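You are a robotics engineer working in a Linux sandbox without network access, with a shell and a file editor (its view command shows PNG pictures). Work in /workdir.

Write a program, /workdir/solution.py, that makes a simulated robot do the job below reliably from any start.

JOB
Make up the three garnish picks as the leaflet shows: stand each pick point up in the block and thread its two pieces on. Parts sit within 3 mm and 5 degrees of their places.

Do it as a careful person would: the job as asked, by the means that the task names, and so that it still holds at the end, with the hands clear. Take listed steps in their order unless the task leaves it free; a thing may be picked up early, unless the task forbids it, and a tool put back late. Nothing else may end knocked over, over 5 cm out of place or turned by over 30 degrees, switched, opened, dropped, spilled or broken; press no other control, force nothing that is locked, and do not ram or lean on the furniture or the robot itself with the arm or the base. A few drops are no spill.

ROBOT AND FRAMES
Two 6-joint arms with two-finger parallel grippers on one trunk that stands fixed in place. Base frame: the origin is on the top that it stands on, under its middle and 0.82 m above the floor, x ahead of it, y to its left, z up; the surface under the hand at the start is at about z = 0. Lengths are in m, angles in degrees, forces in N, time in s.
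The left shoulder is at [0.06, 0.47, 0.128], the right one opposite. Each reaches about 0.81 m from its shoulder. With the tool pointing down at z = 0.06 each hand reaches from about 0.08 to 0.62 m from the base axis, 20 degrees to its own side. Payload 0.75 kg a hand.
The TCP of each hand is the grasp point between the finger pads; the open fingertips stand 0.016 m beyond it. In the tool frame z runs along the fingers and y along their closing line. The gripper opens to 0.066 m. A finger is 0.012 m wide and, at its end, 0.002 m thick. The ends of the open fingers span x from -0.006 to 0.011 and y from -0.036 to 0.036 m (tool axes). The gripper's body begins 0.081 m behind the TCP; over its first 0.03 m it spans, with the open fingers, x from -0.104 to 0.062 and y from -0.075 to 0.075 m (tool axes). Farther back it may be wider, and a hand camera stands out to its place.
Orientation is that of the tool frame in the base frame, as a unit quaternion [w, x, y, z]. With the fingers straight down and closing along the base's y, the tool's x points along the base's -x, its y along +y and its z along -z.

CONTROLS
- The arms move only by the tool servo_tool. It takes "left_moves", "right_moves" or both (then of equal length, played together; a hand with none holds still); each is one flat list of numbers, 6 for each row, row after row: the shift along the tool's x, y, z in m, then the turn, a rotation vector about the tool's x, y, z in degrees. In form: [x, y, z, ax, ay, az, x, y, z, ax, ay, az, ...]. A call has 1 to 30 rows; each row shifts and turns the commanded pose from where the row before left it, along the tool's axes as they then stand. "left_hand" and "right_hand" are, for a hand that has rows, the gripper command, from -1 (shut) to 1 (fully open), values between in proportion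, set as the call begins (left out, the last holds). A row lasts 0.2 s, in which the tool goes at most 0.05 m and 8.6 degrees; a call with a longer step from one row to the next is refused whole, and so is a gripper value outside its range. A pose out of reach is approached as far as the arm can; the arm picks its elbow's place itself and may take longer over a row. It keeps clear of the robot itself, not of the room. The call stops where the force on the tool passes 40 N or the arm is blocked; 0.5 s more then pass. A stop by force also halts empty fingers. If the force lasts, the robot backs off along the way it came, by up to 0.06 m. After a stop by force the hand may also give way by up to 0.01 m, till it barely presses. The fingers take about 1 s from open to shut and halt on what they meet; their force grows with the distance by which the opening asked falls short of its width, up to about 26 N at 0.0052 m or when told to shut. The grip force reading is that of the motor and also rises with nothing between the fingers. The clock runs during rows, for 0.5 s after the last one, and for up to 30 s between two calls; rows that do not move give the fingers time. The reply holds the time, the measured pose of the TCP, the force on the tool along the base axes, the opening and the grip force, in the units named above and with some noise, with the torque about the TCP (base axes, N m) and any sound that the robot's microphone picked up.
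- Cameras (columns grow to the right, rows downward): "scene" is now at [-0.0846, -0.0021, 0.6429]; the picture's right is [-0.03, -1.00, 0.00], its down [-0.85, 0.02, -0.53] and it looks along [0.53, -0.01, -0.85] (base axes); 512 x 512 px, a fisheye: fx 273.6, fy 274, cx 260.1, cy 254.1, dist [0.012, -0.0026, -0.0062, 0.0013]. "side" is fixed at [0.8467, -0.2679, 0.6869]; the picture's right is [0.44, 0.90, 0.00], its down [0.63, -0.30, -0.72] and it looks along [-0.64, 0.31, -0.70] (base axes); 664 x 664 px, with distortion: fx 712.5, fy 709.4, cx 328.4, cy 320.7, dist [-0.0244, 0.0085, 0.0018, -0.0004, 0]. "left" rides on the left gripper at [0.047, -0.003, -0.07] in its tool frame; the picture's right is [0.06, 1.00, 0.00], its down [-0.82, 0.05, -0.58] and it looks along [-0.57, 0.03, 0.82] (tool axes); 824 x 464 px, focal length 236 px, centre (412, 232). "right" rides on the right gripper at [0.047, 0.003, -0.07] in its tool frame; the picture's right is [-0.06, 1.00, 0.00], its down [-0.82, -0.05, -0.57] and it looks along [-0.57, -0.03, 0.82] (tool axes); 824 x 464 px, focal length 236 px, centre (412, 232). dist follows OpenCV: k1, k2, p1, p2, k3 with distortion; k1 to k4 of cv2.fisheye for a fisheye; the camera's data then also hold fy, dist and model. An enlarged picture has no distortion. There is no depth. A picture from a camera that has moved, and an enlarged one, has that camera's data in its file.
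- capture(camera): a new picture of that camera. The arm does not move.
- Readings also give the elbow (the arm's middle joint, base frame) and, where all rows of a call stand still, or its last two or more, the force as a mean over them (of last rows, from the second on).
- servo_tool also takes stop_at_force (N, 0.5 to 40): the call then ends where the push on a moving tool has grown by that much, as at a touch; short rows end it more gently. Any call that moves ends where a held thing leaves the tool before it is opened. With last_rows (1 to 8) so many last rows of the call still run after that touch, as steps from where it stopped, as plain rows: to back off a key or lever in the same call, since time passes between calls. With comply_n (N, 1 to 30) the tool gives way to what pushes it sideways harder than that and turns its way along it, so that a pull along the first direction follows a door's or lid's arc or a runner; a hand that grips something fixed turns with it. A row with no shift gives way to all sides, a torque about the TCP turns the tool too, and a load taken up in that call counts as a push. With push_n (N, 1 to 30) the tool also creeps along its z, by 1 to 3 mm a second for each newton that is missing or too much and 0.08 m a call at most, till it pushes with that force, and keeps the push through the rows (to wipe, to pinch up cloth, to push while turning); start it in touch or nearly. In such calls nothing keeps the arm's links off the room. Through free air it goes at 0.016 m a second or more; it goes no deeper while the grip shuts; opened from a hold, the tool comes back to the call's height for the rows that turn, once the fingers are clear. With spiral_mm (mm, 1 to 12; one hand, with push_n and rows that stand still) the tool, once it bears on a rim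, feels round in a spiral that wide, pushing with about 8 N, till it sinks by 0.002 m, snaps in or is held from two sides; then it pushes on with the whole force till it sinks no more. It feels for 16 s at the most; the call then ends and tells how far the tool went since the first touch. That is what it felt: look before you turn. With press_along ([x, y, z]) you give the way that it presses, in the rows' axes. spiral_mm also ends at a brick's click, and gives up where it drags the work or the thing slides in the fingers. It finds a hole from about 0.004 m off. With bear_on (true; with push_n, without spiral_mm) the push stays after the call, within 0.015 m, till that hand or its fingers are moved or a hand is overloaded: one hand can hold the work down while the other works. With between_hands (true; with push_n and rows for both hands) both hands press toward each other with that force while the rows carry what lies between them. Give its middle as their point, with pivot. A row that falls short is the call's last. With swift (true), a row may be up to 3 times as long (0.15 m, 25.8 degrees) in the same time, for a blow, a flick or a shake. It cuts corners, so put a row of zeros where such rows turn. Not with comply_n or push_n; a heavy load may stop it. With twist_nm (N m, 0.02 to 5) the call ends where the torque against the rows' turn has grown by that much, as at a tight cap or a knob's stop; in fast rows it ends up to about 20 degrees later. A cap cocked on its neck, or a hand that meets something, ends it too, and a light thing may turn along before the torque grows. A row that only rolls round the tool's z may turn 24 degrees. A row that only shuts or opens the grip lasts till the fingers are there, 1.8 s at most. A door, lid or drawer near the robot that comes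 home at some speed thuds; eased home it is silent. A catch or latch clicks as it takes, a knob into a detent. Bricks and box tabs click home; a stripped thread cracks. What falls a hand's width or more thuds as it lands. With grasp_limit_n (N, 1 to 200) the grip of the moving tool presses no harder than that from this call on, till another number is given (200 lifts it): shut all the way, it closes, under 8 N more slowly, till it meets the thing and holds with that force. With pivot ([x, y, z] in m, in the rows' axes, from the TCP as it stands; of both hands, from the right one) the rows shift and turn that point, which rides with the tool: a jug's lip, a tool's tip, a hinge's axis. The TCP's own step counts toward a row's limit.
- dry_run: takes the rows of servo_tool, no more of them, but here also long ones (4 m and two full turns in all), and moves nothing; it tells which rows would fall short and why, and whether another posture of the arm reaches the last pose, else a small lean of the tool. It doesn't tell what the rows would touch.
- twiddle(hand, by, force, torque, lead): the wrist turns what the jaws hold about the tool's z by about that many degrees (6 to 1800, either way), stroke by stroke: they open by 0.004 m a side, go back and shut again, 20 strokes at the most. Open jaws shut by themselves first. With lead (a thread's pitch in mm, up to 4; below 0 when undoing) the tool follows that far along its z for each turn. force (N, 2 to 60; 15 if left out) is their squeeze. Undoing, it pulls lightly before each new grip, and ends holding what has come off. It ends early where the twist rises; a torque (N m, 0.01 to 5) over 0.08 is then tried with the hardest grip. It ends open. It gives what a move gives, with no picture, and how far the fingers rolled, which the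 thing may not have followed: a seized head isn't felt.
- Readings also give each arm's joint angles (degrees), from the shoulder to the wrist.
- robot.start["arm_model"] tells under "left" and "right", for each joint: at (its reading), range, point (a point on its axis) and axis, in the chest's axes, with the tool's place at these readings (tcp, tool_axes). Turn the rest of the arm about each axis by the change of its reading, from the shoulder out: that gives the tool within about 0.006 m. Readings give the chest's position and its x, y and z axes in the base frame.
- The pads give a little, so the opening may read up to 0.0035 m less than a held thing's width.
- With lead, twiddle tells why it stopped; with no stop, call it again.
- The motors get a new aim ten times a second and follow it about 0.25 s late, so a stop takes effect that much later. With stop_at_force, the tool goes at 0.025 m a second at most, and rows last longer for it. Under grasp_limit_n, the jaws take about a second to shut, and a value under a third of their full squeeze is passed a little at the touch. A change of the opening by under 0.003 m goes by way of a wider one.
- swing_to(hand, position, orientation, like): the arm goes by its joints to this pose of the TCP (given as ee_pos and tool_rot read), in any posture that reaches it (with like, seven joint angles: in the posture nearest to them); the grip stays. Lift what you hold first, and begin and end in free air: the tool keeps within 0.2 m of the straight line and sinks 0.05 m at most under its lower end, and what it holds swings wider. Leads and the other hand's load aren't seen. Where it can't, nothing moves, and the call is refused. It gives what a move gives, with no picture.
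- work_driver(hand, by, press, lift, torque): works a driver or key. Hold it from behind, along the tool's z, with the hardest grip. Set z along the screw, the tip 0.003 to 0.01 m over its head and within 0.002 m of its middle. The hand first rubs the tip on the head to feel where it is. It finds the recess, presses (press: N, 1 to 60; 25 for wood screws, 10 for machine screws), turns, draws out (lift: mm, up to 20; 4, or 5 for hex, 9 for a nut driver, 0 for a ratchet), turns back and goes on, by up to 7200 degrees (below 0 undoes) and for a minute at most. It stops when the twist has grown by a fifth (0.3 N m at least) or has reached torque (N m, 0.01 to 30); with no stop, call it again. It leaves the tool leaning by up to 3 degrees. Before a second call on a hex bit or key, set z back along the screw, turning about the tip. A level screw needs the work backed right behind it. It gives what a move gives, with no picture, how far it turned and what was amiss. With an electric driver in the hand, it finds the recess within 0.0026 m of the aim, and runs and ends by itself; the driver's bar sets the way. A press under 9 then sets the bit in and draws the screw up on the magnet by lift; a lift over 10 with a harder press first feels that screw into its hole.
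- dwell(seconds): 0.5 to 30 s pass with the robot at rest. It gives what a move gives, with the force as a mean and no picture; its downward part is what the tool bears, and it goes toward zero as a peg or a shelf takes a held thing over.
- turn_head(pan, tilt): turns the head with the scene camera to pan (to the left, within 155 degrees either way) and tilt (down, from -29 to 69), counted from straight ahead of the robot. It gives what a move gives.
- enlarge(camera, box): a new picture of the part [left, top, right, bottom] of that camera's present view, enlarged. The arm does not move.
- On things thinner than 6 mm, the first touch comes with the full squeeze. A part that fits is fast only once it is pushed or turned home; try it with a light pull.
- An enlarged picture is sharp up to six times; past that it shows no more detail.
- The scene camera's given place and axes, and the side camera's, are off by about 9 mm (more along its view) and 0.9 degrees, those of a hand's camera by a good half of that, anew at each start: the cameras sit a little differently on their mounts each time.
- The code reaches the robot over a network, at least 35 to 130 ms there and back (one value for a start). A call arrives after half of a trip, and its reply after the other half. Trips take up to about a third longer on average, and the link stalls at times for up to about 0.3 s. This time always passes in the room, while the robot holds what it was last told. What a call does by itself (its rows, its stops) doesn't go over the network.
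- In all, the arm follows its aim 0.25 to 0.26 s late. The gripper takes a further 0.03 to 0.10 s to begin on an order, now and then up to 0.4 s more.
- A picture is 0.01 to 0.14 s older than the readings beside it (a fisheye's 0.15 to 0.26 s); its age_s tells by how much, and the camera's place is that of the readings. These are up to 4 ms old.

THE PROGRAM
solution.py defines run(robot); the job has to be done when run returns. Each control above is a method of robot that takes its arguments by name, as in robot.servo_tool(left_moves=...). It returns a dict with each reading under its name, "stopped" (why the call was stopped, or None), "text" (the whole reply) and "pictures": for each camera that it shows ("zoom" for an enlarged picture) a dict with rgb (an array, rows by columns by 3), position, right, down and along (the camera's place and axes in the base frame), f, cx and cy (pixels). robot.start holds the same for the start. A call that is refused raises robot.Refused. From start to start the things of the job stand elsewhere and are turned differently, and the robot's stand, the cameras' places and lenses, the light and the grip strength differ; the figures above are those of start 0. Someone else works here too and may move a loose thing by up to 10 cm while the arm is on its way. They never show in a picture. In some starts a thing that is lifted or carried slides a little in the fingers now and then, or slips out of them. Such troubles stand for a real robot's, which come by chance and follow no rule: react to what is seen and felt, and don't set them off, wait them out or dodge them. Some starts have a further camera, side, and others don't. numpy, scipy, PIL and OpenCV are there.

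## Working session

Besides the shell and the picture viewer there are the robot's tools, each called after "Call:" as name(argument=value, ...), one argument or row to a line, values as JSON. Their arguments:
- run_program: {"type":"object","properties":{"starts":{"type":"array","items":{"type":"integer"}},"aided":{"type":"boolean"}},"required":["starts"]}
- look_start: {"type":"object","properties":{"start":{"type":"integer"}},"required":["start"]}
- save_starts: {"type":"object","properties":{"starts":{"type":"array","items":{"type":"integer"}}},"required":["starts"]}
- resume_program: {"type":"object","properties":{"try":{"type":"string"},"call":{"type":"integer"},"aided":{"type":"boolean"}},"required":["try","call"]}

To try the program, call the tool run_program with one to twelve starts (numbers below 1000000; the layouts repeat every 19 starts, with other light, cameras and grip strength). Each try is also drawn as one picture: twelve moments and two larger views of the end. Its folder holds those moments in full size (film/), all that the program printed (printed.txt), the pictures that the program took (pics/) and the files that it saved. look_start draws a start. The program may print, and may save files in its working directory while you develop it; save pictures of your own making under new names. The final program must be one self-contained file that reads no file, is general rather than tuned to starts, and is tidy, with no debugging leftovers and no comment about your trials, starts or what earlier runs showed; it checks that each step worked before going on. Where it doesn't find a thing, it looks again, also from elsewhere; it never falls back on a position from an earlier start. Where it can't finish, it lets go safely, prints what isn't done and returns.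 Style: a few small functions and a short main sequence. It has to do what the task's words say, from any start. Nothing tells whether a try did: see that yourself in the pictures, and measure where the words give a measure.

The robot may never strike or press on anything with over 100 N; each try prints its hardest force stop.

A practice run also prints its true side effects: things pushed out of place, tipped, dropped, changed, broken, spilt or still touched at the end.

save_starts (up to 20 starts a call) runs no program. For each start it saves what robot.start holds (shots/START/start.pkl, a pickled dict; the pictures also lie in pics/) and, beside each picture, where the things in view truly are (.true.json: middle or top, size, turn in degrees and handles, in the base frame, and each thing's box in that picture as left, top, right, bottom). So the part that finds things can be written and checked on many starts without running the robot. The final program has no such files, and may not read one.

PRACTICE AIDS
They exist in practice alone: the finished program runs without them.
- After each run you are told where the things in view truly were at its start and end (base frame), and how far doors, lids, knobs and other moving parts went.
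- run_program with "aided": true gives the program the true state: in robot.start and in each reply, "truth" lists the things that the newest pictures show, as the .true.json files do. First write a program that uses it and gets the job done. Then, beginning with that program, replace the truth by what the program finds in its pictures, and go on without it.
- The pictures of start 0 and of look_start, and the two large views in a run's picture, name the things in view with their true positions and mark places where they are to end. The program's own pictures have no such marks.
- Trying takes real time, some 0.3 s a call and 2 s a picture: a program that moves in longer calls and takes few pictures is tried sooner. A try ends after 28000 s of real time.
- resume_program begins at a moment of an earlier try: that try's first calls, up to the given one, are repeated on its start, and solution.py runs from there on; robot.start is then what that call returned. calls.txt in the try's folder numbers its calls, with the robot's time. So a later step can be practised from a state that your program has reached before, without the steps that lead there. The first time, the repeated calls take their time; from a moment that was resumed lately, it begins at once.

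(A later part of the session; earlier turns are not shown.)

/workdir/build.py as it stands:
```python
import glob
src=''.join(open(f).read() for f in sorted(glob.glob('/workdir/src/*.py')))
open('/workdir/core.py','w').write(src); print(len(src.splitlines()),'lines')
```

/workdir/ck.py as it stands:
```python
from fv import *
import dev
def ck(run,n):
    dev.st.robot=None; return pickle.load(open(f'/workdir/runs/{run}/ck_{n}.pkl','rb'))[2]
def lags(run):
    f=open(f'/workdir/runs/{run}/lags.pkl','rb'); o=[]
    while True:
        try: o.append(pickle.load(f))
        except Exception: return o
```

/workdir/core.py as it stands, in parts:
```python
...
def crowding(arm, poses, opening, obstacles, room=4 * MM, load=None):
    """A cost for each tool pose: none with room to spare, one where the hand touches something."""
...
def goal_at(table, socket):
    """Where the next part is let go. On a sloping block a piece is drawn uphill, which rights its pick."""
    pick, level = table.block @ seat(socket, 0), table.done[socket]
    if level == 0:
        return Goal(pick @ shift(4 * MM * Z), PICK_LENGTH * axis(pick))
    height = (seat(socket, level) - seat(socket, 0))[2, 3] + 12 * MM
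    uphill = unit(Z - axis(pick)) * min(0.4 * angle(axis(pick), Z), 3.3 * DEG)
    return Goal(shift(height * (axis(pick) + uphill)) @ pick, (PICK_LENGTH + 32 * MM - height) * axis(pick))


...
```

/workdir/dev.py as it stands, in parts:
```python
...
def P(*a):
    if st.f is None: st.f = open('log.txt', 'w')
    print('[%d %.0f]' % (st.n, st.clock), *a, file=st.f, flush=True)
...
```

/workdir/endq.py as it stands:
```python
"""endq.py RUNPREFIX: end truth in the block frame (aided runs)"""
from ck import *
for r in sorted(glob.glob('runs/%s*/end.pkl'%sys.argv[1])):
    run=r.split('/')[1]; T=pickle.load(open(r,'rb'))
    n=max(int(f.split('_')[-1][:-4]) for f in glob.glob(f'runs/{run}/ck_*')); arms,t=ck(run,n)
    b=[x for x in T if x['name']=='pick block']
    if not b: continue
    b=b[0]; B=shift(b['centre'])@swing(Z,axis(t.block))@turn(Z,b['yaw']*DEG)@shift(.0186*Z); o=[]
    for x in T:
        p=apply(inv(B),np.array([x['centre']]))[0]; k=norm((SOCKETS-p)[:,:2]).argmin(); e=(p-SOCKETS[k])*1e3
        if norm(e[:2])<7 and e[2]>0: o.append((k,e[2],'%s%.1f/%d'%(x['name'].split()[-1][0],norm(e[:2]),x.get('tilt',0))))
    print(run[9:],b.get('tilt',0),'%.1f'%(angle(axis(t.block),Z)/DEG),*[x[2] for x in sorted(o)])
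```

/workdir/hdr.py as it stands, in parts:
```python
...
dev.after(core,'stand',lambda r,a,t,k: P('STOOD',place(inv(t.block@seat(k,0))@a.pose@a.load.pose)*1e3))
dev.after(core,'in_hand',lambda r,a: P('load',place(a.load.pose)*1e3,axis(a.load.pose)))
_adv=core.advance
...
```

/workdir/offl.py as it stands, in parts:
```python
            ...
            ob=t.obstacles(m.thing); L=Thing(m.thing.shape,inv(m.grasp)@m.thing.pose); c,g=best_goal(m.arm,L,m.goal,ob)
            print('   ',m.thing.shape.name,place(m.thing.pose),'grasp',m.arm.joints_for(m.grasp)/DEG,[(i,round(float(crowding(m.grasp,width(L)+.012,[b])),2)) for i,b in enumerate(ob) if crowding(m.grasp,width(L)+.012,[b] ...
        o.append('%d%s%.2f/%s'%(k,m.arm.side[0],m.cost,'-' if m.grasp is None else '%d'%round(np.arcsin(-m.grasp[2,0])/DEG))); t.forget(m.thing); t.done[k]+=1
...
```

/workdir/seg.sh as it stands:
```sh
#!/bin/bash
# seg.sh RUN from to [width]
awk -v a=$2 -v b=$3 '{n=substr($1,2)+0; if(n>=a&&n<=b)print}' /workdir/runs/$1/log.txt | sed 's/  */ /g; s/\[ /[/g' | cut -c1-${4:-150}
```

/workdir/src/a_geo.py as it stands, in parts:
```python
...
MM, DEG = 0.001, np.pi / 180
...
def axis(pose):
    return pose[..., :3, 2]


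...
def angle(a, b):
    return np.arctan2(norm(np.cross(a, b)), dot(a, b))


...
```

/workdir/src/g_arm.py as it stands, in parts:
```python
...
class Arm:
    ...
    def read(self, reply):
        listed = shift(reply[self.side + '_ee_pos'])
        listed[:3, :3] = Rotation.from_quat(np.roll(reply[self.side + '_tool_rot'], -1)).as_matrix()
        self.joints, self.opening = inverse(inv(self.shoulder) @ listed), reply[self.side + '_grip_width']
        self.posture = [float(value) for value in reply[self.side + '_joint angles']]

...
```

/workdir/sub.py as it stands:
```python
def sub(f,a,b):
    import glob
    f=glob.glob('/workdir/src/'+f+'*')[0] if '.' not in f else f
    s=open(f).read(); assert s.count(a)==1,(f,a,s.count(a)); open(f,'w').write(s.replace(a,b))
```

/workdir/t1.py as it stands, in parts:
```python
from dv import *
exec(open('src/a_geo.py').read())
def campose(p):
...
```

```bash
cd /workdir && python endq.py 025; python endq.py 022; nproc; free -g; ls runs | tail -15
```

```text
58 8 8.4 o0.2/8 p0.0/8 o1.2/8 c1.5/8 p0.2/8 c0.6/8 o2.6/9 p1.3/9 o1.3/9
60 1 0.8 o1.2/1 p1.1/1 o0.7/1 c1.3/1 p0.3/1 c0.3/1 o1.6/1 p1.0/1 o1.9/1
61 4 3.8 p1.2/4 c1.1/4 p0.7/4 p0.3/4
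62 8 8.6 o0.5/9 p0.8/8 o0.5/9 c0.5/9 p1.1/9 c0.6/9 o3.8/12 p2.5/12 o4.4/12
65 0 0.4 p0.6/0 p1.3/0 p1.2/0
66 0 0.0 o1.4/0 p0.0/0 o2.2/0 c0.0/0 p0.0/0 c1.0/0 o1.0/0 p1.0/0 o1.1/0
68 0 0.1 o0.4/0 p0.4/0 o1.8/0 c0.5/0 p0.5/0 c1.1/0 o1.1/0 p0.3/0 o1.3/180
71 0 0.4 o1.0/0 p0.3/0 o0.3/0 c1.7/0 p0.3/0 c1.3/0 o0.9/180 p0.9/0 o1.5/0
72 0 0.0 o1.4/0 p1.1/0 o0.3/0 c2.1/0 p0.8/0 c2.1/0 o1.9/0 p0.9/0 o0.8/0
77 8 8.4 o2.1/10 p1.4/10 o3.2/10 c2.5/9 p1.2/9 c2.0/9 o2.7/12 p2.3/12 o3.5/12
81 8 8.4 o1.7/10 p0.9/10 o1.3/10 c2.6/12 p2.2/12 c3.6/12 o3.1/10 p1.7/10 o2.7/10
96 0 0.5 o1.8/0 p0.3/0 o1.0/0 c1.0/0 p0.5/0 c1.7/0 o0.9/0 p0.3/0 o1.2/0
2
               total        used        free      shared  buff/cache   available
Mem:               3           0           3           0           0           3
Swap:              0           0           0
023_start55
023_start56
024_start40
025_start58
025_start60
025_start61
025_start62
025_start65
025_start66
025_start68
025_start71
025_start72
025_start77
025_start81
025_start96
```

```bash
cd /workdir && python - <<'E'
from sub import sub
sub('hdr.py',"lambda r,a: P('load'","lambda r,a,**k: P('load'")
sub('i_',"min(0.4 * angle(axis(pick), Z), 3.3 * DEG)","min(0.65 * angle(axis(pick), Z), 5.5 * DEG)")
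s=open('offl.py').read().replace('crowding(m.grasp','crowding(m.arm,m.grasp').replace('crowding(g,','crowding(m.arm,g,'); open('offl.py','w').write(s)
s=open('src/a_geo.py').read()
doc='''"""Makes up three garnish picks: stands the picks in the block, then threads the lower and the upper pieces on.

Things are located by fitting their outlines to the pictures. Each arm first calibrates itself against the block,
since its readings are too far off for this work. Then the parts are moved one at a time, each after a fresh look at
the counter; every step is checked, and one that fails is planned anew.
"""

'''
open('src/a_geo.py','w').write(doc+s)
E
python build.py && timeout 500 python offl.py 4 1; (cat hdr.py; echo "def run(robot): full(dev.Robot(robot))") > solution.py; python -c "
for l in (1,5,4,8,12): print(l,[s for s in range(100,300) if s%19==l])"; cat lg.py
```

```text
1150 lines
4 0l0.18/-40 1l0.36/-50 2r0.42/-30 1r0.07/10 2r0.25/20 0r0.42/-20 0r0.05/20 1r0.07/10 2r0.44/-30 9s
1 0l0.10/-30 1l0.11/-30 2l0.07/-40 0l0.00/30 1l0.06/0 2l0.06/0 2l0.00/20 0l0.00/20 1r0.39/40 9s
1 [115, 134, 153, 172, 191, 210, 229, 248, 267, 286]
5 [100, 119, 138, 157, 176, 195, 214, 233, 252, 271, 290]
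4 [118, 137, 156, 175, 194, 213, 232, 251, 270, 289]
8 [103, 122, 141, 160, 179, 198, 217, 236, 255, 274, 293]
12 [107, 126, 145, 164, 183, 202, 221, 240, 259, 278, 297]
"""lg.py RUNPREFIX: short digest of logs"""
import sys,glob,re
for f in sorted(glob.glob(f'/workdir/runs/{sys.argv[1]}*/log.txt')):
    L=open(f).read().splitlines()
    o=[]; prev=''; ns=0
    for l in L:
        m=re.match(r'\[(\d+) \d+\] +(\w+)(.*)',l)
        if not m: continue
        n,k,r=m.groups()
        if k=='NEXT':
            w=r.split(); c=re.search(r' (\d+\.\d\d|inf) ',r).group(1)
            if float(c)>.5 or len(sys.argv)>2: o.append('%s:%s%s-%s/%s'%(n,w[0],w[1][0],w[2][:2],c))
        elif k=='RELAY': o.append('RELAY'+r)
        elif k=='SETBACK' and 'identify' in prev: ns+=1
        elif k=='SETBACK' and not re.search(r'row 2 .(left|right) hand.: it ',r): o.append('!%s%s!'%(n,r[4:70].replace(' is not where it should be','?')))
        elif k in('CRASH','SOUND'): o.append(k+n+r[:60])
        prev=l
    print('==',f.split('/')[-2][4:],L[-1][:24],'seek-%d'%ns,*o[:25])
```

Call:
run_program(
  starts=[61,65,96,62,77,81,100,115,119,103,105,110],
  aided=true,
)

```text
start 61: the program ran to its end; ended at 833 s after 412 calls; force stops 0; side effects: none; picture: runs/026_start61/film.png
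truly, at the start (base frame, m): pick block middle [0.175, -0.209, 0.025], turned 178.0 degrees; bamboo pick middle [0.287, 0.016, 0.016], turned -90.0 degrees; green olive middle [0.409, -0.163, 0.009], turned -69.0 degrees; black olive middle [0.269, -0.407, 0.012], turned -117.0 degrees; bamboo pick middle [0.287, 0.058, 0.016], turned -90.0 degrees; pitted cherry middle [0.208, -0.008, 0.02], turned -106.0 degrees; pitted cherry middle [0.311, -0.021, 0.02], turned -59.0 degrees; bamboo pick middle [0.287, 0.1, 0.016], turned -90.0 degrees; pearl onion middle [0.216, -0.396, 0.01], turned 166.0 degrees; green olive middle [0.159, -0.366, 0.013], turned -163.0 degrees; shot glass middle [0.235, 0.48, 0.03], turned -90.0 degrees; shot glass middle [0.235, 0.56, 0.03], turned -90.0 degrees; tumbler middle [0.245, -0.64, 0.046], turned -90.0 degrees; teal garnish board middle [0.29, -0.13, 0.005], turned -90.0 degrees; coaster middle [0.26, -0.76, 0.003], turned -90.0 degrees; garnish leaflet middle [0.621, -0.055, 0.133], turned -99.0 degrees
truly, at the end (base frame, m): pick block middle [0.175, -0.209, 0.025], turned 177.0 degrees; bamboo pick middle [0.101, -0.215, 0.075], turned -92.0 degrees; green olive middle [0.24, -0.22, 0.071], turned 36.0 degrees; black olive middle [0.241, -0.22, 0.096], turned -42.0 degrees; bamboo pick middle [0.24, -0.221, 0.084], turned 178.0 degrees; pitted cherry middle [0.171, -0.217, 0.084], turned -167.0 degrees; pitted cherry middle [0.172, -0.217, 0.064], turned -82.0 degrees; bamboo pick middle [0.17, -0.217, 0.08], turned 177.0 degrees; pearl onion middle [0.101, -0.215, 0.059], turned -152.0 degrees; green olive middle [0.101, -0.214, 0.082], turned -178.0 degrees; shot glass middle [0.235, 0.48, 0.03], turned -90.0 degrees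; shot glass middle [0.235, 0.56, 0.03], turned -90.0 degrees; tumbler middle [0.245, -0.64, 0.046], turned -90.0 degrees; coaster middle [0.26, -0.76, 0.003], turned -90.0 degrees
truly, parts that move: top tool unit drawer slides from 0 (shut) to 475 (open) mm: 0 at the start, 0 to 0 on the way, 0 at the end; second tool unit drawer slides from 0 (shut) to 475 (open) mm: 0 at the start, 0 to 0 on the way, 0 at the end
Martini: done
Manhattan: done
Gibson: done

start 65: the program ran to its end; ended at 810 s after 389 calls; force stops 0; side effects: none; picture: runs/026_start65/film.png
truly, at the start (base frame, m): pick block middle [0.285, -0.078, 0.028], turned 38.0 degrees; bamboo pick middle [0.3, 0.071, 0.016], turned -90.0 degrees; green olive middle [0.394, -0.265, 0.023], turned -57.0 degrees; black olive middle [0.219, -0.22, 0.022], turned 18.0 degrees; bamboo pick middle [0.3, 0.113, 0.016], turned -90.0 degrees; pitted cherry middle [0.139, -0.288, 0.01], turned -46.0 degrees; pitted cherry middle [0.293, -0.363, 0.01], turned -68.0 degrees; bamboo pick middle [0.3, 0.155, 0.016], turned -90.0 degrees; pearl onion middle [0.292, -0.387, 0.01], turned 85.0 degrees; green olive middle [0.28, -0.229, 0.023], turned -73.0 degrees; shot glass middle [0.235, 0.53, 0.03], turned -90.0 degrees; shot glass middle [0.235, 0.61, 0.03], turned -90.0 degrees; tumbler middle [0.245, -0.59, 0.046], turned -90.0 degrees
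truly, at the end (base frame, m): pick block middle [0.286, -0.078, 0.028], turned 38.0 degrees; bamboo pick middle [0.336, -0.029, 0.083], turned 128.0 degrees; green olive middle [0.225, -0.114, 0.07], turned -156.0 degrees; black olive middle [0.226, -0.114, 0.095], turned -81.0 degrees; bamboo pick middle [0.225, -0.115, 0.083], turned -142.0 degrees; pitted cherry middle [0.28, -0.071, 0.087], turned -41.0 degrees; pitted cherry middle [0.281, -0.072, 0.067], turned 164.0 degrees; bamboo pick middle [0.281, -0.072, 0.083], turned 129.0 degrees; pearl onion middle [0.336, -0.03, 0.067], turned 20.0 degrees; green olive middle [0.335, -0.028, 0.09], turned -100.0 degrees; shot glass middle [0.235, 0.53, 0.03], turned -90.0 degrees; tumbler middle [0.245, -0.59, 0.046], turned -90.0 degrees; shot glass middle [0.235, 0.61, 0.03], turned -90.0 degrees; coaster middle [0.26, -0.71, 0.003], turned -90.0 degrees
truly, parts that move: top tool unit drawer slides from 0 (shut) to 475 (open) mm: 0 at the start, 0 to 0 on the way, 0 at the end; second tool unit drawer slides from 0 (shut) to 475 (open) mm: 0 at the start, 0 to 0 on the way, 0 at the end
Martini: done
Manhattan: done
Gibson: done

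start 96: the program ran to its end; ended at 830 s after 403 calls; force stops 0; side effects: none; picture: runs/026_start96/film.png
truly, at the start (base frame, m): pick block middle [0.155, 0.141, 0.023], turned 94.0 degrees; bamboo pick middle [0.294, 0.179, 0.016], turned -91.0 degrees; green olive middle [0.326, -0.081, 0.023], turned -59.0 degrees; black olive middle [0.311, 0.012, 0.022], turned 75.0 degrees; bamboo pick middle [0.294, 0.221, 0.016], turned -91.0 degrees; pitted cherry middle [0.299, 0.13, 0.02], turned -50.0 degrees; pitted cherry middle [0.317, -0.228, 0.011], turned -22.0 degrees; bamboo pick middle [0.295, 0.263, 0.016], turned -91.0 degrees; pearl onion middle [0.245, 0.059, 0.02], turned 157.0 degrees; green olive middle [0.203, -0.053, 0.023], turned 127.0 degrees; teal garnish board middle [0.294, 0.033, 0.005], turned -91.0 degrees; garnish leaflet middle [0.616, 0.035, 0.133], turned -71.0 degrees; top tool unit drawer middle [0.18, -0.022, -0.128], slid to 0.0 (shut 0.0, open 0.475)
truly, at the end (base frame, m): pick block middle [0.155, 0.141, 0.023], turned 94.0 degrees; bamboo pick middle [0.134, 0.21, 0.076], turned 94.0 degrees; green olive middle [0.144, 0.07, 0.063], turned -156.0 degrees; black olive middle [0.141, 0.07, 0.088], turned 48.0 degrees; bamboo pick middle [0.144, 0.071, 0.076], turned 94.0 degrees; pitted cherry middle [0.139, 0.14, 0.06], turned 7.0 degrees; pitted cherry middle [0.138, 0.14, 0.08], turned 0.0 degrees; bamboo pick middle [0.139, 0.14, 0.076], turned 94.0 degrees; pearl onion middle [0.135, 0.21, 0.06], turned -140.0 degrees; green olive middle [0.134, 0.211, 0.083], turned 156.0 degrees; tumbler middle [0.245, -0.49, 0.046], turned -90.0 degrees; shot glass middle [0.235, 0.63, 0.03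], turned -90.0 degrees; coaster middle [0.26, -0.61, 0.003], turned -90.0 degrees; shot glass middle [0.235, 0.71, 0.03], turned -90.0 degrees; coaster middle [0.25, -0.74, 0.003], turned -70.0 degrees; soda button middle [0.065, -0.74, 0.041], slid to -0.0 (shut 0.0, open 0.004)
truly, parts that move: top tool unit drawer slides from 0 (shut) to 475 (open) mm: 0 at the start, 0 to 0 on the way, 0 at the end; soda button slides from 0 (shut) to 4 (open) mm: -0 at the start, -0 to -0 on the way, -0 at the end; second tool unit drawer slides from 0 (shut) to 475 (open) mm: 0 at the start, 0 to 0 on the way, 0 at the end
Martini: done
Manhattan: done
Gibson: done

start 62: the program ran to its end; ended at 914 s after 425 calls; force stops 0; side effects: none; picture: runs/026_start62/film.png
truly, at the start (base frame, m): pick block middle [0.159, 0.039, 0.023], turned 98.0 degrees; bamboo pick middle [0.297, 0.168, 0.016], turned -89.0 degrees; green olive middle [0.357, 0.091, 0.023], turned 69.0 degrees; black olive middle [0.291, -0.01, 0.022], turned -114.0 degrees; bamboo pick middle [0.296, 0.21, 0.016], turned -89.0 degrees; pitted cherry middle [0.158, -0.22, 0.01], turned -39.0 degrees; pitted cherry middle [0.229, -0.196, 0.02], turned 131.0 degrees; bamboo pick middle [0.296, 0.252, 0.016], turned -89.0 degrees; pearl onion middle [0.317, -0.239, 0.01], turned 22.0 degrees; green olive middle [0.277, 0.127, 0.023], turned -135.0 degrees; teal garnish board middle [0.302, 0.022, 0.005], turned -89.0 degrees; garnish leaflet middle [0.616, -0.111, 0.133], turned -101.0 degrees; tumbler middle [0.245, -0.49, 0.046], turned -90.0 degrees; top tool unit drawer middle [0.18, -0.022, -0.128], slid to 0.0 (shut 0.0, open 0.475)
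truly, at the end (base frame, m): pick block middle [0.159, 0.039, 0.023], turned 97.0 degrees; bamboo pick middle [0.152, -0.033, 0.076], turned 97.0 degrees; green olive middle [0.152, -0.033, 0.063], turned 136.0 degrees; black olive middle [0.151, -0.033, 0.088], turned -79.0 degrees; bamboo pick middle [0.143, 0.037, 0.076], turned 97.0 degrees; pitted cherry middle [0.144, 0.037, 0.06], turned -101.0 degrees; pitted cherry middle [0.143, 0.037, 0.08], turned 151.0 degrees; bamboo pick middle [0.134, 0.106, 0.076], turned 97.0 degrees; pearl onion middle [0.135, 0.106, 0.06], turned 56.0 degrees; green olive middle [0.133, 0.105, 0.083], turned -115.0 degrees; tumbler middle [0.245, -0.49, 0.046], turned -90.0 degrees; shot glass middle [0.235, 0.63, 0.03], turned -90.0 degrees; coaster middle [0.26, -0.61, 0.003], turned -90.0 degrees; shot glass middle [0.235, 0.71, 0.03], turned -90.0 degrees; coaster middle [0.25, -0.74, 0.003], turned -70.0 degrees; soda button middle [0.065, -0.74, 0.041], slid to -0.0 (shut 0.0, open 0.004)
truly, parts that move: top tool unit drawer slides from 0 (shut) to 475 (open) mm: 0 at the start, 0 to 0 on the way, 0 at the end; soda button slides from 0 (shut) to 4 (open) mm: -0 at the start, -0 to -0 on the way, -0 at the end
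Martini: done
Manhattan: done
Gibson: done

start 77: the program ran to its end; ended at 901 s after 439 calls; force stops 0; side effects: none; picture: runs/026_start77/film.png
truly, at the start (base frame, m): pick block middle [0.155, 0.141, 0.023], turned 94.0 degrees; bamboo pick middle [0.294, 0.179, 0.016], turned -91.0 degrees; green olive middle [0.326, -0.081, 0.023], turned -59.0 degrees; black olive middle [0.311, 0.012, 0.022], turned 75.0 degrees; bamboo pick middle [0.294, 0.221, 0.016], turned -91.0 degrees; pitted cherry middle [0.299, 0.13, 0.02], turned -50.0 degrees; pitted cherry middle [0.317, -0.228, 0.011], turned -22.0 degrees; bamboo pick middle [0.295, 0.263, 0.016], turned -91.0 degrees; pearl onion middle [0.245, 0.059, 0.02], turned 157.0 degrees; green olive middle [0.203, -0.053, 0.023], turned 127.0 degrees; teal garnish board middle [0.294, 0.033, 0.005], turned -91.0 degrees; garnish leaflet middle [0.616, 0.035, 0.133], turned -71.0 degrees; top tool unit drawer middle [0.18, -0.022, -0.128], slid to 0.0 (shut 0.0, open 0.475)
truly, at the end (base frame, m): pick block middle [0.155, 0.141, 0.023], turned 94.0 degrees; bamboo pick middle [0.134, 0.21, 0.076], turned 94.0 degrees; green olive middle [0.144, 0.071, 0.063], turned 172.0 degrees; black olive middle [0.14, 0.07, 0.088], turned 85.0 degrees; bamboo pick middle [0.139, 0.14, 0.076], turned -86.0 degrees; pitted cherry middle [0.14, 0.14, 0.06], turned -9.0 degrees; pitted cherry middle [0.138, 0.14, 0.08], turned 148.0 degrees; bamboo pick middle [0.143, 0.07, 0.076], turned 94.0 degrees; pearl onion middle [0.135, 0.21, 0.06], turned -119.0 degrees; green olive middle [0.134, 0.211, 0.083], turned 141.0 degrees; tumbler middle [0.245, -0.49, 0.046], turned -90.0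 degrees; shot glass middle [0.235, 0.63, 0.03], turned -90.0 degrees; coaster middle [0.26, -0.61, 0.003], turned -90.0 degrees; shot glass middle [0.235, 0.71, 0.03], turned -90.0 degrees; coaster middle [0.25, -0.74, 0.003], turned -70.0 degrees; soda button middle [0.065, -0.74, 0.041], slid to -0.0 (shut 0.0, open 0.004)
truly, parts that move: top tool unit drawer slides from 0 (shut) to 475 (open) mm: 0 at the start, 0 to 0 on the way, 0 at the end; soda button slides from 0 (shut) to 4 (open) mm: -0 at the start, -0 to -0 on the way, -0 at the end; second tool unit drawer slides from 0 (shut) to 475 (open) mm: 0 at the start, 0 to 0 on the way, 0 at the end
Martini: done
Manhattan: done
Gibson: done

start 81: the program ran to its end; ended at 800 s after 385 calls; force stops 0; side effects: none; picture: runs/026_start81/film.png
truly, at the start (base frame, m): pick block middle [0.159, 0.039, 0.023], turned 98.0 degrees; bamboo pick middle [0.297, 0.168, 0.016], turned -89.0 degrees; green olive middle [0.357, 0.091, 0.023], turned 69.0 degrees; black olive middle [0.291, -0.01, 0.022], turned -114.0 degrees; bamboo pick middle [0.296, 0.21, 0.016], turned -89.0 degrees; pitted cherry middle [0.158, -0.22, 0.01], turned -39.0 degrees; pitted cherry middle [0.229, -0.196, 0.02], turned 131.0 degrees; bamboo pick middle [0.296, 0.252, 0.016], turned -89.0 degrees; pearl onion middle [0.317, -0.239, 0.01], turned 22.0 degrees; green olive middle [0.277, 0.127, 0.023], turned -135.0 degrees; teal garnish board middle [0.302, 0.022, 0.005], turned -89.0 degrees; garnish leaflet middle [0.616, -0.111, 0.133], turned -101.0 degrees; top tool unit drawer middle [0.18, -0.022, -0.128], slid to 0.0 (shut 0.0, open 0.475); tumbler middle [0.245, -0.49, 0.046],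 turned -90.0 degrees
truly, at the end (base frame, m): pick block middle [0.159, 0.039, 0.023], turned 97.0 degrees; bamboo pick middle [0.134, 0.106, 0.076], turned 97.0 degrees; green olive middle [0.134, 0.107, 0.083], turned 56.0 degrees; black olive middle [0.151, -0.033, 0.088], turned -81.0 degrees; bamboo pick middle [0.142, 0.037, 0.076], turned 97.0 degrees; pitted cherry middle [0.144, 0.037, 0.06], turned -103.0 degrees; pitted cherry middle [0.142, 0.037, 0.08], turned -102.0 degrees; bamboo pick middle [0.152, -0.032, 0.076], turned 97.0 degrees; pearl onion middle [0.135, 0.107, 0.06], turned -140.0 degrees; green olive middle [0.152, -0.032, 0.063], turned -58.0 degrees; tumbler middle [0.245, -0.49, 0.046], turned -90.0 degrees; shot glass middle [0.235, 0.63, 0.03], turned -90.0 degrees; coaster middle [0.26, -0.61, 0.003], turned -90.0 degrees; shot glass middle [0.235, 0.71, 0.03], turned -90.0 degrees; coaster middle [0.25, -0.74, 0.003], turned -70.0 degrees; soda button middle [0.065, -0.74, 0.041], slid to -0.0 (shut 0.0, open 0.004)
truly, parts that move: top tool unit drawer slides from 0 (shut) to 475 (open) mm: 0 at the start, 0 to 0 on the way, 0 at the end; soda button slides from 0 (shut) to 4 (open) mm: -0 at the start, -0 to -0 on the way, -0 at the end; second tool unit drawer slides from 0 (shut) to 475 (open) mm: 0 at the start, 0 to 0 on the way, 0 at the end
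Martini: done
Manhattan: done
Gibson: done

start 100: the program ran to its end; ended at 853 s after 410 calls; force stops 0; side effects: none; picture: runs/026_start100/film.png
truly, at the start (base frame, m): pick block middle [0.159, 0.039, 0.023], turned 98.0 degrees; bamboo pick middle [0.297, 0.168, 0.016], turned -89.0 degrees; green olive middle [0.357, 0.091, 0.023], turned 69.0 degrees; black olive middle [0.291, -0.01, 0.022], turned -114.0 degrees; bamboo pick middle [0.296, 0.21, 0.016], turned -89.0 degrees; pitted cherry middle [0.158, -0.22, 0.01], turned -39.0 degrees; pitted cherry middle [0.229, -0.196, 0.02], turned 131.0 degrees; bamboo pick middle [0.296, 0.252, 0.016], turned -89.0 degrees; pearl onion middle [0.317, -0.239, 0.01], turned 22.0 degrees; green olive middle [0.277, 0.127, 0.023], turned -135.0 degrees; teal garnish board middle [0.302, 0.022, 0.005], turned -89.0 degrees; garnish leaflet middle [0.616, -0.111, 0.133], turned -101.0 degrees; tumbler middle [0.245, -0.49, 0.046], turned -90.0 degrees; top tool unit drawer middle [0.18, -0.022, -0.128], slid to 0.0 (shut 0.0, open 0.475)
truly, at the end (base frame, m): pick block middle [0.159, 0.039, 0.023], turned 97.0 degrees; bamboo pick middle [0.134, 0.106, 0.076], turned 97.0 degrees; green olive middle [0.134, 0.107, 0.083], turned 64.0 degrees; black olive middle [0.151, -0.033, 0.088], turned -81.0 degrees; bamboo pick middle [0.152, -0.033, 0.076], turned 97.0 degrees; pitted cherry middle [0.139, 0.036, 0.08], turned -78.0 degrees; pitted cherry middle [0.143, 0.038, 0.06], turned 82.0 degrees; bamboo pick middle [0.141, 0.037, 0.076], turned 97.0 degrees; pearl onion middle [0.135, 0.106, 0.06], turned 59.0 degrees; green olive middle [0.154, -0.033, 0.063], turned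 -62.0 degrees; tumbler middle [0.245, -0.49, 0.046], turned -90.0 degrees; shot glass middle [0.235, 0.63, 0.03], turned -90.0 degrees; coaster middle [0.26, -0.61, 0.003], turned -90.0 degrees; shot glass middle [0.235, 0.71, 0.03], turned -90.0 degrees; coaster middle [0.25, -0.74, 0.003], turned -70.0 degrees; soda button middle [0.065, -0.74, 0.041], slid to -0.0 (shut 0.0, open 0.004)
truly, parts that move: top tool unit drawer slides from 0 (shut) to 475 (open) mm: 0 at the start, 0 to 0 on the way, 0 at the end; soda button slides from 0 (shut) to 4 (open) mm: -0 at the start, -0 to -0 on the way, -0 at the end
Martini: done
Manhattan: done
Gibson: done

start 115: the program ran to its end; ended at 977 s after 486 calls; force stops 0; side effects: none; picture: runs/026_start115/film.png
truly, at the start (base frame, m): pick block middle [0.155, 0.141, 0.023], turned 94.0 degrees; bamboo pick middle [0.294, 0.179, 0.016], turned -91.0 degrees; green olive middle [0.326, -0.081, 0.023], turned -59.0 degrees; black olive middle [0.311, 0.012, 0.022], turned 75.0 degrees; bamboo pick middle [0.294, 0.221, 0.016], turned -91.0 degrees; pitted cherry middle [0.299, 0.13, 0.02], turned -50.0 degrees; pitted cherry middle [0.317, -0.228, 0.011], turned -22.0 degrees; bamboo pick middle [0.295, 0.263, 0.016], turned -91.0 degrees; pearl onion middle [0.245, 0.059, 0.02], turned 157.0 degrees; green olive middle [0.203, -0.053, 0.023], turned 127.0 degrees; teal garnish board middle [0.294, 0.033, 0.005], turned -91.0 degrees; garnish leaflet middle [0.616, 0.035, 0.133], turned -71.0 degrees; top tool unit drawer middle [0.18, -0.022, -0.128], slid to 0.0 (shut 0.0, open 0.475)
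truly, at the end (base frame, m): pick block middle [0.155, 0.141, 0.023], turned 94.0 degrees; bamboo pick middle [0.144, 0.07, 0.076], turned 94.0 degrees; green olive middle [0.145, 0.07, 0.063], turned -45.0 degrees; black olive middle [0.142, 0.071, 0.088], turned 93.0 degrees; bamboo pick middle [0.137, 0.14, 0.076], turned 94.0 degrees; pitted cherry middle [0.139, 0.141, 0.06], turned 3.0 degrees; pitted cherry middle [0.137, 0.141, 0.08], turned -79.0 degrees; bamboo pick middle [0.134, 0.21, 0.076], turned 94.0 degrees; pearl onion middle [0.135, 0.21, 0.06], turned -115.0 degrees; green olive middle [0.134, 0.21, 0.083], turned 160.0 degrees; tumbler middle [0.245, -0.49, 0.046], turned -90.0 degrees; shot glass middle [0.235, 0.63, 0.03], turned -90.0 degrees; coaster middle [0.26, -0.61, 0.003], turned -90.0 degrees; shot glass middle [0.235, 0.71, 0.03], turned -90.0 degrees; coaster middle [0.25, -0.74, 0.003], turned -70.0 degrees; soda button middle [0.065, -0.74, 0.041], slid to -0.0 (shut 0.0, open 0.004)
truly, parts that move: top tool unit drawer slides from 0 (shut) to 475 (open) mm: 0 at the start, 0 to 0 on the way, 0 at the end; soda button slides from 0 (shut) to 4 (open) mm: -0 at the start, -0 to -0 on the way, -0 at the end; second tool unit drawer slides from 0 (shut) to 475 (open) mm: 0 at the start, 0 to 0 on the way, 0 at the end
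Martini: done
Manhattan: done
Gibson: done

start 119: the program ran to its end; ended at 848 s after 412 calls; force stops 0; side effects: none; picture: runs/026_start119/film.png
truly, at the start (base frame, m): pick block middle [0.159, 0.039, 0.023], turned 98.0 degrees; bamboo pick middle [0.297, 0.168, 0.016], turned -89.0 degrees; green olive middle [0.357, 0.091, 0.023], turned 69.0 degrees; black olive middle [0.291, -0.01, 0.022], turned -114.0 degrees; bamboo pick middle [0.296, 0.21, 0.016], turned -89.0 degrees; pitted cherry middle [0.158, -0.22, 0.01], turned -39.0 degrees; pitted cherry middle [0.229, -0.196, 0.02], turned 131.0 degrees; bamboo pick middle [0.296, 0.252, 0.016], turned -89.0 degrees; pearl onion middle [0.317, -0.239, 0.01], turned 22.0 degrees; green olive middle [0.277, 0.127, 0.023], turned -135.0 degrees; teal garnish board middle [0.302, 0.022, 0.005], turned -89.0 degrees; garnish leaflet middle [0.616, -0.111, 0.133], turned -101.0 degrees; tumbler middle [0.245, -0.49, 0.046], turned -90.0 degrees; top tool unit drawer middle [0.18, -0.022, -0.128], slid to 0.0 (shut 0.0, open 0.475)
truly, at the end (base frame, m): pick block middle [0.159, 0.039, 0.023], turned 97.0 degrees; bamboo pick middle [0.143, 0.037, 0.076], turned 97.0 degrees; green olive middle [0.152, -0.032, 0.063], turned 153.0 degrees; black olive middle [0.151, -0.033, 0.088], turned -91.0 degrees; bamboo pick middle [0.152, -0.033, 0.076], turned 97.0 degrees; pitted cherry middle [0.144, 0.037, 0.06], turned -98.0 degrees; pitted cherry middle [0.142, 0.038, 0.08], turned -113.0 degrees; bamboo pick middle [0.134, 0.106, 0.076], turned 97.0 degrees; pearl onion middle [0.135, 0.106, 0.06], turned 48.0 degrees; green olive middle [0.134, 0.107, 0.083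], turned -108.0 degrees; tumbler middle [0.245, -0.49, 0.046], turned -90.0 degrees; shot glass middle [0.235, 0.63, 0.03], turned -90.0 degrees; coaster middle [0.26, -0.61, 0.003], turned -90.0 degrees; shot glass middle [0.235, 0.71, 0.03], turned -90.0 degrees; coaster middle [0.25, -0.74, 0.003], turned -70.0 degrees; soda button middle [0.065, -0.74, 0.041], slid to -0.0 (shut 0.0, open 0.004)
truly, parts that move: top tool unit drawer slides from 0 (shut) to 475 (open) mm: 0 at the start, 0 to 0 on the way, 0 at the end; soda button slides from 0 (shut) to 4 (open) mm: -0 at the start, -0 to -0 on the way, -0 at the end; second tool unit drawer slides from 0 (shut) to 475 (open) mm: 0 at the start, 0 to 0 on the way, 0 at the end
Martini: done
Manhattan: done
Gibson: done

start 103: the program ran to its end; ended at 847 s after 418 calls; force stops 0; side effects: none; picture: runs/026_start103/film.png
truly, at the start (base frame, m): pick block middle [0.285, -0.078, 0.028], turned 38.0 degrees; bamboo pick middle [0.3, 0.071, 0.016], turned -90.0 degrees; green olive middle [0.394, -0.265, 0.023], turned -57.0 degrees; black olive middle [0.219, -0.22, 0.022], turned 18.0 degrees; bamboo pick middle [0.3, 0.113, 0.016], turned -90.0 degrees; pitted cherry middle [0.139, -0.288, 0.01], turned -46.0 degrees; pitted cherry middle [0.293, -0.363, 0.01], turned -68.0 degrees; bamboo pick middle [0.3, 0.155, 0.016], turned -90.0 degrees; pearl onion middle [0.292, -0.387, 0.01], turned 85.0 degrees; green olive middle [0.28, -0.229, 0.023], turned -73.0 degrees; shot glass middle [0.235, 0.53, 0.03], turned -90.0 degrees; shot glass middle [0.235, 0.61, 0.03], turned -90.0 degrees; tumbler middle [0.245, -0.59, 0.046], turned -90.0 degrees; teal garnish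 board middle [0.302, -0.075, 0.005], turned -90.0 degrees
truly, at the end (base frame, m): pick block middle [0.285, -0.078, 0.028], turned 38.0 degrees; bamboo pick middle [0.336, -0.029, 0.083], turned 128.0 degrees; green olive middle [0.225, -0.116, 0.07], turned -84.0 degrees; black olive middle [0.226, -0.113, 0.095], turned -83.0 degrees; bamboo pick middle [0.225, -0.115, 0.083], turned -142.0 degrees; pitted cherry middle [0.281, -0.073, 0.067], turned -154.0 degrees; pitted cherry middle [0.282, -0.073, 0.087], turned -136.0 degrees; bamboo pick middle [0.281, -0.072, 0.083], turned 129.0 degrees; pearl onion middle [0.336, -0.029, 0.067], turned 64.0 degrees; green olive middle [0.335, -0.029, 0.09], turned -112.0 degrees; shot glass middle [0.235, 0.53, 0.03], turned -90.0 degrees; tumbler middle [0.245, -0.59, 0.046], turned -90.0 degrees; shot glass middle [0.235, 0.61, 0.03], turned -90.0 degrees; coaster middle [0.26, -0.71, 0.003], turned -90.0 degrees
truly, parts that move: top tool unit drawer slides from 0 (shut) to 475 (open) mm: 0 at the start, 0 to 0 on the way, 0 at the end; second tool unit drawer slides from 0 (shut) to 475 (open) mm: 0 at the start, 0 to 0 on the way, 0 at the end
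Martini: done
Manhattan: done
Gibson: done

start 105: the program ran to its end; ended at 815 s after 403 calls; force stops 0; side effects: none; picture: runs/026_start105/film.png
truly, at the start (base frame, m): pick block middle [0.314, 0.031, 0.028], turned -87.0 degrees; bamboo pick middle [0.284, 0.176, 0.016], turned -87.0 degrees; green olive middle [0.305, -0.116, 0.023], turned -147.0 degrees; black olive middle [0.252, -0.166, 0.022], turned 131.0 degrees; bamboo pick middle [0.282, 0.218, 0.016], turned -87.0 degrees; pitted cherry middle [0.144, -0.183, 0.01], turned 172.0 degrees; pitted cherry middle [0.184, 0.031, 0.01], turned 26.0 degrees; bamboo pick middle [0.28, 0.26, 0.016], turned -87.0 degrees; pearl onion middle [0.173, -0.268, 0.01], turned -110.0 degrees; green olive middle [0.24, -0.041, 0.023], turned 30.0 degrees; teal garnish board middle [0.294, 0.03, 0.005], turned -87.0 degrees; garnish leaflet middle [0.614, 0.095, 0.133], turned -105.0 degrees; tumbler middle [0.245, -0.49, 0.046], turned -90.0 degrees; top tool unit drawer middle [0.18, -0.022, -0.128], slid to 0.0 (shut 0.0, open 0.475)
truly, at the end (base frame, m): pick block middle [0.314, 0.031, 0.028], turned -87.0 degrees; bamboo pick middle [0.319, 0.101, 0.083], turned -88.0 degrees; green olive middle [0.327, -0.038, 0.09], turned -45.0 degrees; black olive middle [0.319, 0.101, 0.095], turned -158.0 degrees; bamboo pick middle [0.325, -0.039, 0.083], turned -87.0 degrees; pitted cherry middle [0.322, 0.031, 0.087], turned -113.0 degrees; pitted cherry middle [0.321, 0.032, 0.067], turned -94.0 degrees; bamboo pick middle [0.322, 0.031, 0.083], turned -87.0 degrees; pearl onion middle [0.326, -0.038, 0.067], turned 21.0 degrees; green olive middle [0.318, 0.102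, 0.07], turned 22.0 degrees; tumbler middle [0.245, -0.49, 0.046], turned -90.0 degrees; shot glass middle [0.235, 0.63, 0.03], turned -90.0 degrees; coaster middle [0.26, -0.61, 0.003], turned -90.0 degrees; shot glass middle [0.235, 0.71, 0.03], turned -90.0 degrees; coaster middle [0.25, -0.74, 0.003], turned -70.0 degrees; soda button middle [0.065, -0.74, 0.041], slid to -0.0 (shut 0.0, open 0.004)
truly, parts that move: top tool unit drawer slides from 0 (shut) to 475 (open) mm: 0 at the start, 0 to 0 on the way, 0 at the end; soda button slides from 0 (shut) to 4 (open) mm: -0 at the start, -0 to -0 on the way, -0 at the end; second tool unit drawer slides from 0 (shut) to 475 (open) mm: 0 at the start, 0 to 0 on the way, 0 at the end
Martini: done
Manhattan: done
Gibson: done

start 110: the program ran to its end; ended at 821 s after 421 calls; force stops 0; side effects: none; picture: runs/026_start110/film.png
truly, at the start (base frame, m): pick block middle [0.31, 0.016, 0.028], turned -91.0 degrees; bamboo pick middle [0.291, 0.162, 0.016], turned -91.0 degrees; green olive middle [0.17, -0.184, 0.009], turned 53.0 degrees; black olive middle [0.136, 0.003, 0.012], turned -105.0 degrees; bamboo pick middle [0.292, 0.204, 0.016], turned -91.0 degrees; pitted cherry middle [0.234, 0.038, 0.02], turned 56.0 degrees; pitted cherry middle [0.307, -0.201, 0.02], turned -166.0 degrees; bamboo pick middle [0.293, 0.246, 0.016], turned -91.0 degrees; pearl onion middle [0.206, -0.093, 0.02], turned -37.0 degrees; green olive middle [0.158, -0.091, 0.013], turned -17.0 degrees; teal garnish board middle [0.29, 0.016, 0.005], turned -91.0 degrees; garnish leaflet middle [0.546, 0.089, 0.133], turned -101.0 degrees; tumbler middle [0.245, -0.49, 0.046], turned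 -90.0 degrees; top tool unit drawer middle [0.18, -0.022, -0.128], slid to 0.0 (shut 0.0, open 0.475)
truly, at the end (base frame, m): pick block middle [0.31, 0.016, 0.028], turned -91.0 degrees; bamboo pick middle [0.32, 0.085, 0.083], turned -92.0 degrees; green olive middle [0.315, -0.053, 0.09], turned -130.0 degrees; black olive middle [0.32, 0.087, 0.095], turned -170.0 degrees; bamboo pick middle [0.319, 0.015, 0.083], turned -91.0 degrees; pitted cherry middle [0.318, 0.015, 0.067], turned -14.0 degrees; pitted cherry middle [0.318, 0.015, 0.087], turned -117.0 degrees; bamboo pick middle [0.316, -0.054, 0.083], turned -92.0 degrees; pearl onion middle [0.317, -0.055, 0.067], turned 42.0 degrees; green olive middle [0.321, 0.084, 0.07], turned -19.0 degrees; tumbler middle [0.245, -0.49, 0.046], turned -90.0 degrees; shot glass middle [0.235, 0.63, 0.03], turned -90.0 degrees; coaster middle [0.26, -0.61, 0.003], turned -90.0 degrees; shot glass middle [0.235, 0.71, 0.03], turned -90.0 degrees; coaster middle [0.25, -0.74, 0.003], turned -70.0 degrees; soda button middle [0.065, -0.74, 0.041], slid to -0.0 (shut 0.0, open 0.004)
truly, parts that move: top tool unit drawer slides from 0 (shut) to 475 (open) mm: 0 at the start, 0 to 0 on the way, 0 at the end; soda button slides from 0 (shut) to 4 (open) mm: -0 at the start, -0 to -0 on the way, -0 at the end; second tool unit drawer slides from 0 (shut) to 475 (open) mm: 0 at the start, 0 to 0 on the way, 0 at the end
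Martini: done
Manhattan: done
Gibson: done
```

```bash
cd /workdir; python endq.py 026; python lg.py 026
```

```text
100 8 8.8 o1.0/8 p0.9/8 o1.5/8 c2.3/12 p1.8/12 c3.3/12 o1.9/8 p0.6/8 o1.0/8
103 0 0.4 o1.4/0 p0.6/0 o2.1/0 c1.9/0 p1.4/0 c2.8/180 o1.1/0 p1.3/0 o0.7/0
105 0 0.2 o0.8/0 p0.6/0 o0.6/0 c1.2/0 p0.5/0 c0.5/0 o0.5/0 p1.0/0 o1.3/0
110 0 0.0 o2.5/0 p1.1/0 o1.4/0 c0.8/0 p1.3/0 c0.8/0 o0.9/0 p0.8/0 o2.1/0
115 8 8.5 o0.9/8 p0.1/8 o1.3/8 c2.6/12 p2.1/12 c2.0/12 o1.6/8 p0.5/8 o1.0/8
119 8 8.6 o1.5/8 p0.7/8 o1.3/8 c1.4/8 p0.0/8 c1.2/8 o2.0/8 p0.7/8 o0.9/8
61 4 3.8 o1.8/4 p0.7/4 o1.4/4 c0.2/4 p1.0/4 c0.4/4 o2.0/4 p1.4/4 o0.4/4
62 8 8.6 o1.7/8 p0.8/8 o1.3/8 c1.4/8 p0.1/8 c0.6/8 o2.0/8 p0.7/8 o1.5/8
65 0 0.5 o0.8/0 p0.8/0 o0.6/0 c0.6/180 p0.7/0 c0.8/0 o1.7/0 p0.8/0 o0.9/0
77 8 8.3 o2.1/9 p1.1/9 o2.3/9 c1.5/8 p0.3/8 c0.7/8 o1.7/8 p0.4/8 o1.5/8
81 8 8.2 o1.8/8 p0.5/8 o0.8/8 c1.7/9 p1.4/9 c0.8/9 o2.1/8 p1.0/8 o0.7/8
96 8 8.7 o1.7/8 p1.0/8 o0.9/8 c2.3/9 p0.2/9 c0.3/9 o1.4/8 p0.3/8 o1.8/8
== start100 [410 853] END cpu 79 MB  seek-0 !370 cherry?!
== start103 [418 847] END cpu 83 MB  seek-0 SOUND276 heard thud !277 right arm was stopped: stopped in row 14 (right hand): the held t! !279 right hand is empty!
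== start105 [403 815] END cpu 77 MB  seek-0 !108 block?! !171 block?! !263 onion?!
== start110 [421 821] END cpu 82 MB  seek-4 !144 block?! !152 pick did not go into its socket! !175 block?! !208 block?!
== start115 [486 976] END cpu 96 MB  seek-2 !116 pick did not go into its socket! !357 black olive?! !415 cherry cannot be placed as it is held! !425 cherry cannot be placed as it is held! !432 cherry cannot be placed as it is held! !439 cherry does not go into its place!
== start119 [412 848] END cpu 78 MB  seek-0 !267 onion?!
== start61 [412 832] END cpu 79 MB  seek-0 !275 green olive?! !399 pick's point?!
== start62 [425 914] END cpu 85 MB  seek-0 !198 green olive?! !387 right arm was stopped: stopped in row 12 (right hand): the held t!
== start65 [389 810] END cpu 77 MB  seek-0
== start77 [439 900] END cpu 84 MB  seek-4 !147 pick did not go into its socket! !265 cherry?!
== start81 [385 800] END cpu 75 MB  seek-0
== start96 [403 829] END cpu 77 MB  seek-0 !366 cherry lies otherwise than it seemed!
```

```bash
cd /workdir && grep -n "NEXT" runs/026_start100/log.txt | cut -c1-110; grep -n "NEXT" runs/026_start115/log.txt | cut -c1-110; ./seg.sh 026_start100 340 378 130
```

```text
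23:[92 157] NEXT 0 left pick 0.06 [0.24 0.21 0.02] -40
52:[126 251] NEXT 1 left pick 0.06 [0.24 0.25 0.02] -40
81:[158 336] NEXT 2 left pick 0.06 [0.24 0.17 0.02] -40
110:[191 423] NEXT 0 right green olive 0.00 [0.27 0.13 0.02] 30
144:[226 494] NEXT 1 right cherry 0.15 [ 0.22 -0.19  0.02] -10
178:[261 562] NEXT 2 right onion 0.26 [ 0.31 -0.24  0.01] 20
212:[295 630] NEXT 2 left green olive 0.00 [0.35 0.09 0.02] 20
246:[330 696] NEXT 0 right black olive 0.01 [ 0.29 -0.01  0.02] 20
280:[366 762] NEXT 1 right cherry 0.15 [ 0.15 -0.22  0.01] 20
288:[381 786] NEXT 1 right cherry 0.06 [ 0.1  -0.27  0.01] -10
23:[93 159] NEXT 0 left pick 0.07 [0.23 0.19 0.02] -40
76:[155 294] NEXT 1 left pick 0.07 [0.23 0.23 0.02] -40
107:[185 366] NEXT 2 left pick 0.07 [0.23 0.27 0.02] -40
136:[217 453] NEXT 0 left green olive 0.02 [ 0.32 -0.07  0.02] 20
170:[255 532] NEXT 1 left cherry 0.06 [0.29 0.14 0.02] 0
204:[288 598] NEXT 2 left onion 0.07 [0.24 0.07 0.02] 0
238:[319 662] NEXT 2 left green olive 0.00 [ 0.2  -0.05  0.02] 20
272:[353 730] NEXT 0 left black olive 0.00 [0.3  0.02 0.02] 20
280:[368 754] NEXT 0 left black olive 0.02 [0.23 0.05 0.02] 20
314:[403 823] NEXT 1 right cherry 0.19 [ 0.31 -0.22  0.01] 10
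341:[460 912] NEXT 1 left cherry 0.08 [ 0.26 -0.08  0.02] 10
[340 725] open 0.0 -> 18.7
[341 728] glide [0.22 1.44 -1.48] [0.03 -0.11 0.13]
[342 728] fit#195 sight<in_hand black olive 0.57 [-0.75 -0.47 -0.76 -0.16 0.68 -0. ]
[342 728] fit#196 <genexpr><in_hand black olive 0.08 [-0. -0. -0. 0. -0. -0.]
[342 728] fit#197 <genexpr><in_hand black olive 0.57 [-0. -0. -0. 0. 0. 0.]
[342 728] load [3.85 -0.37 10.25] [-0.36 -0. -0.93]
[343 732] carry tilt 24 [81.9 2.5 101.31 -5.15 50.82 -7.32]
[344 732] fit#198 sight<in_hand black olive 0.63 [-0.37 0.66 0.65 -0.05 0.25 0. ]
[344 732] fit#199 <genexpr><in_hand black olive 0.57 [-0. -0. -0. -0. 0. -0.]
[344 732] fit#200 <genexpr><in_hand black olive 0.63 [-0. 0. 0. 0. 0. -0.]
[344 732] load [3.97 -0.32 10.16] [-0.36 -0.01 -0.93]
[345 732] fit#201 sight<confirm pick's point 0.24 [-0. -0.02 0. 0.16 -0.01 -0. ]
[346 732] fit#202 sight<thread pick's point 0.37 [-0.05 0.04 0.01 0.27 -0.16 -0. ]
[347 735] glide [1.08 1.46 2.33] [0.07 -0.28 0.12]
[350 740] settle [-0.29 -0.64 -0.66] [-0.03 0.15 0.11]
[351 743] glide [0.49 0.45 -0.89] [-0.05 -0.04 0.03]
[352 743] fit#203 sight<in_hand black olive 0.61 [-0.37 1.09 0.53 0.5 -0.19 0. ]
[352 743] fit#204 <genexpr><in_hand black olive 0.61 [0. 0. 0. 0. 0. -0.]
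[352 743] fit#205 <genexpr><in_hand black olive 0.60 [0. 0. -0. 0. -0. -0.]
[352 743] load [3.97 -0.32 10.16] [-0.36 -0.01 -0.93]
[353 747] glide [0.19 -0.94 -1.69] [-0.23 0.11 -0.29]
[354 750] open 29.6 -> 29.9
[356 753] glide [0.19 -0.59 -0.22] [-0.01 -0.18 -0.07]
[359 762] fit#206 sight<confirm black olive 0.61 [0.08 -0.99 0.64 0.45 0.37 0. ]
[359 762] CHECKPOINT [3, 2, 3]
[366 762] NEXT 1 right cherry 0.15 [0.15 -0.22 0.01] 20
[367 768] open 40.0 -> 40.1
[370 776] fit#212 sight<fetch cherry 0.00 [-0.01 0. 0.01 -0.43 0.28 -0. ]
[370 776] fit#213 sight<fetch cherry 0.00 [-0.01 -0. 0. -0.49 0.01 -0. ]
[370 776] SETBACK the cherry is not where it should be
[370 776] CHECKPOINT [3, 2, 3]
```

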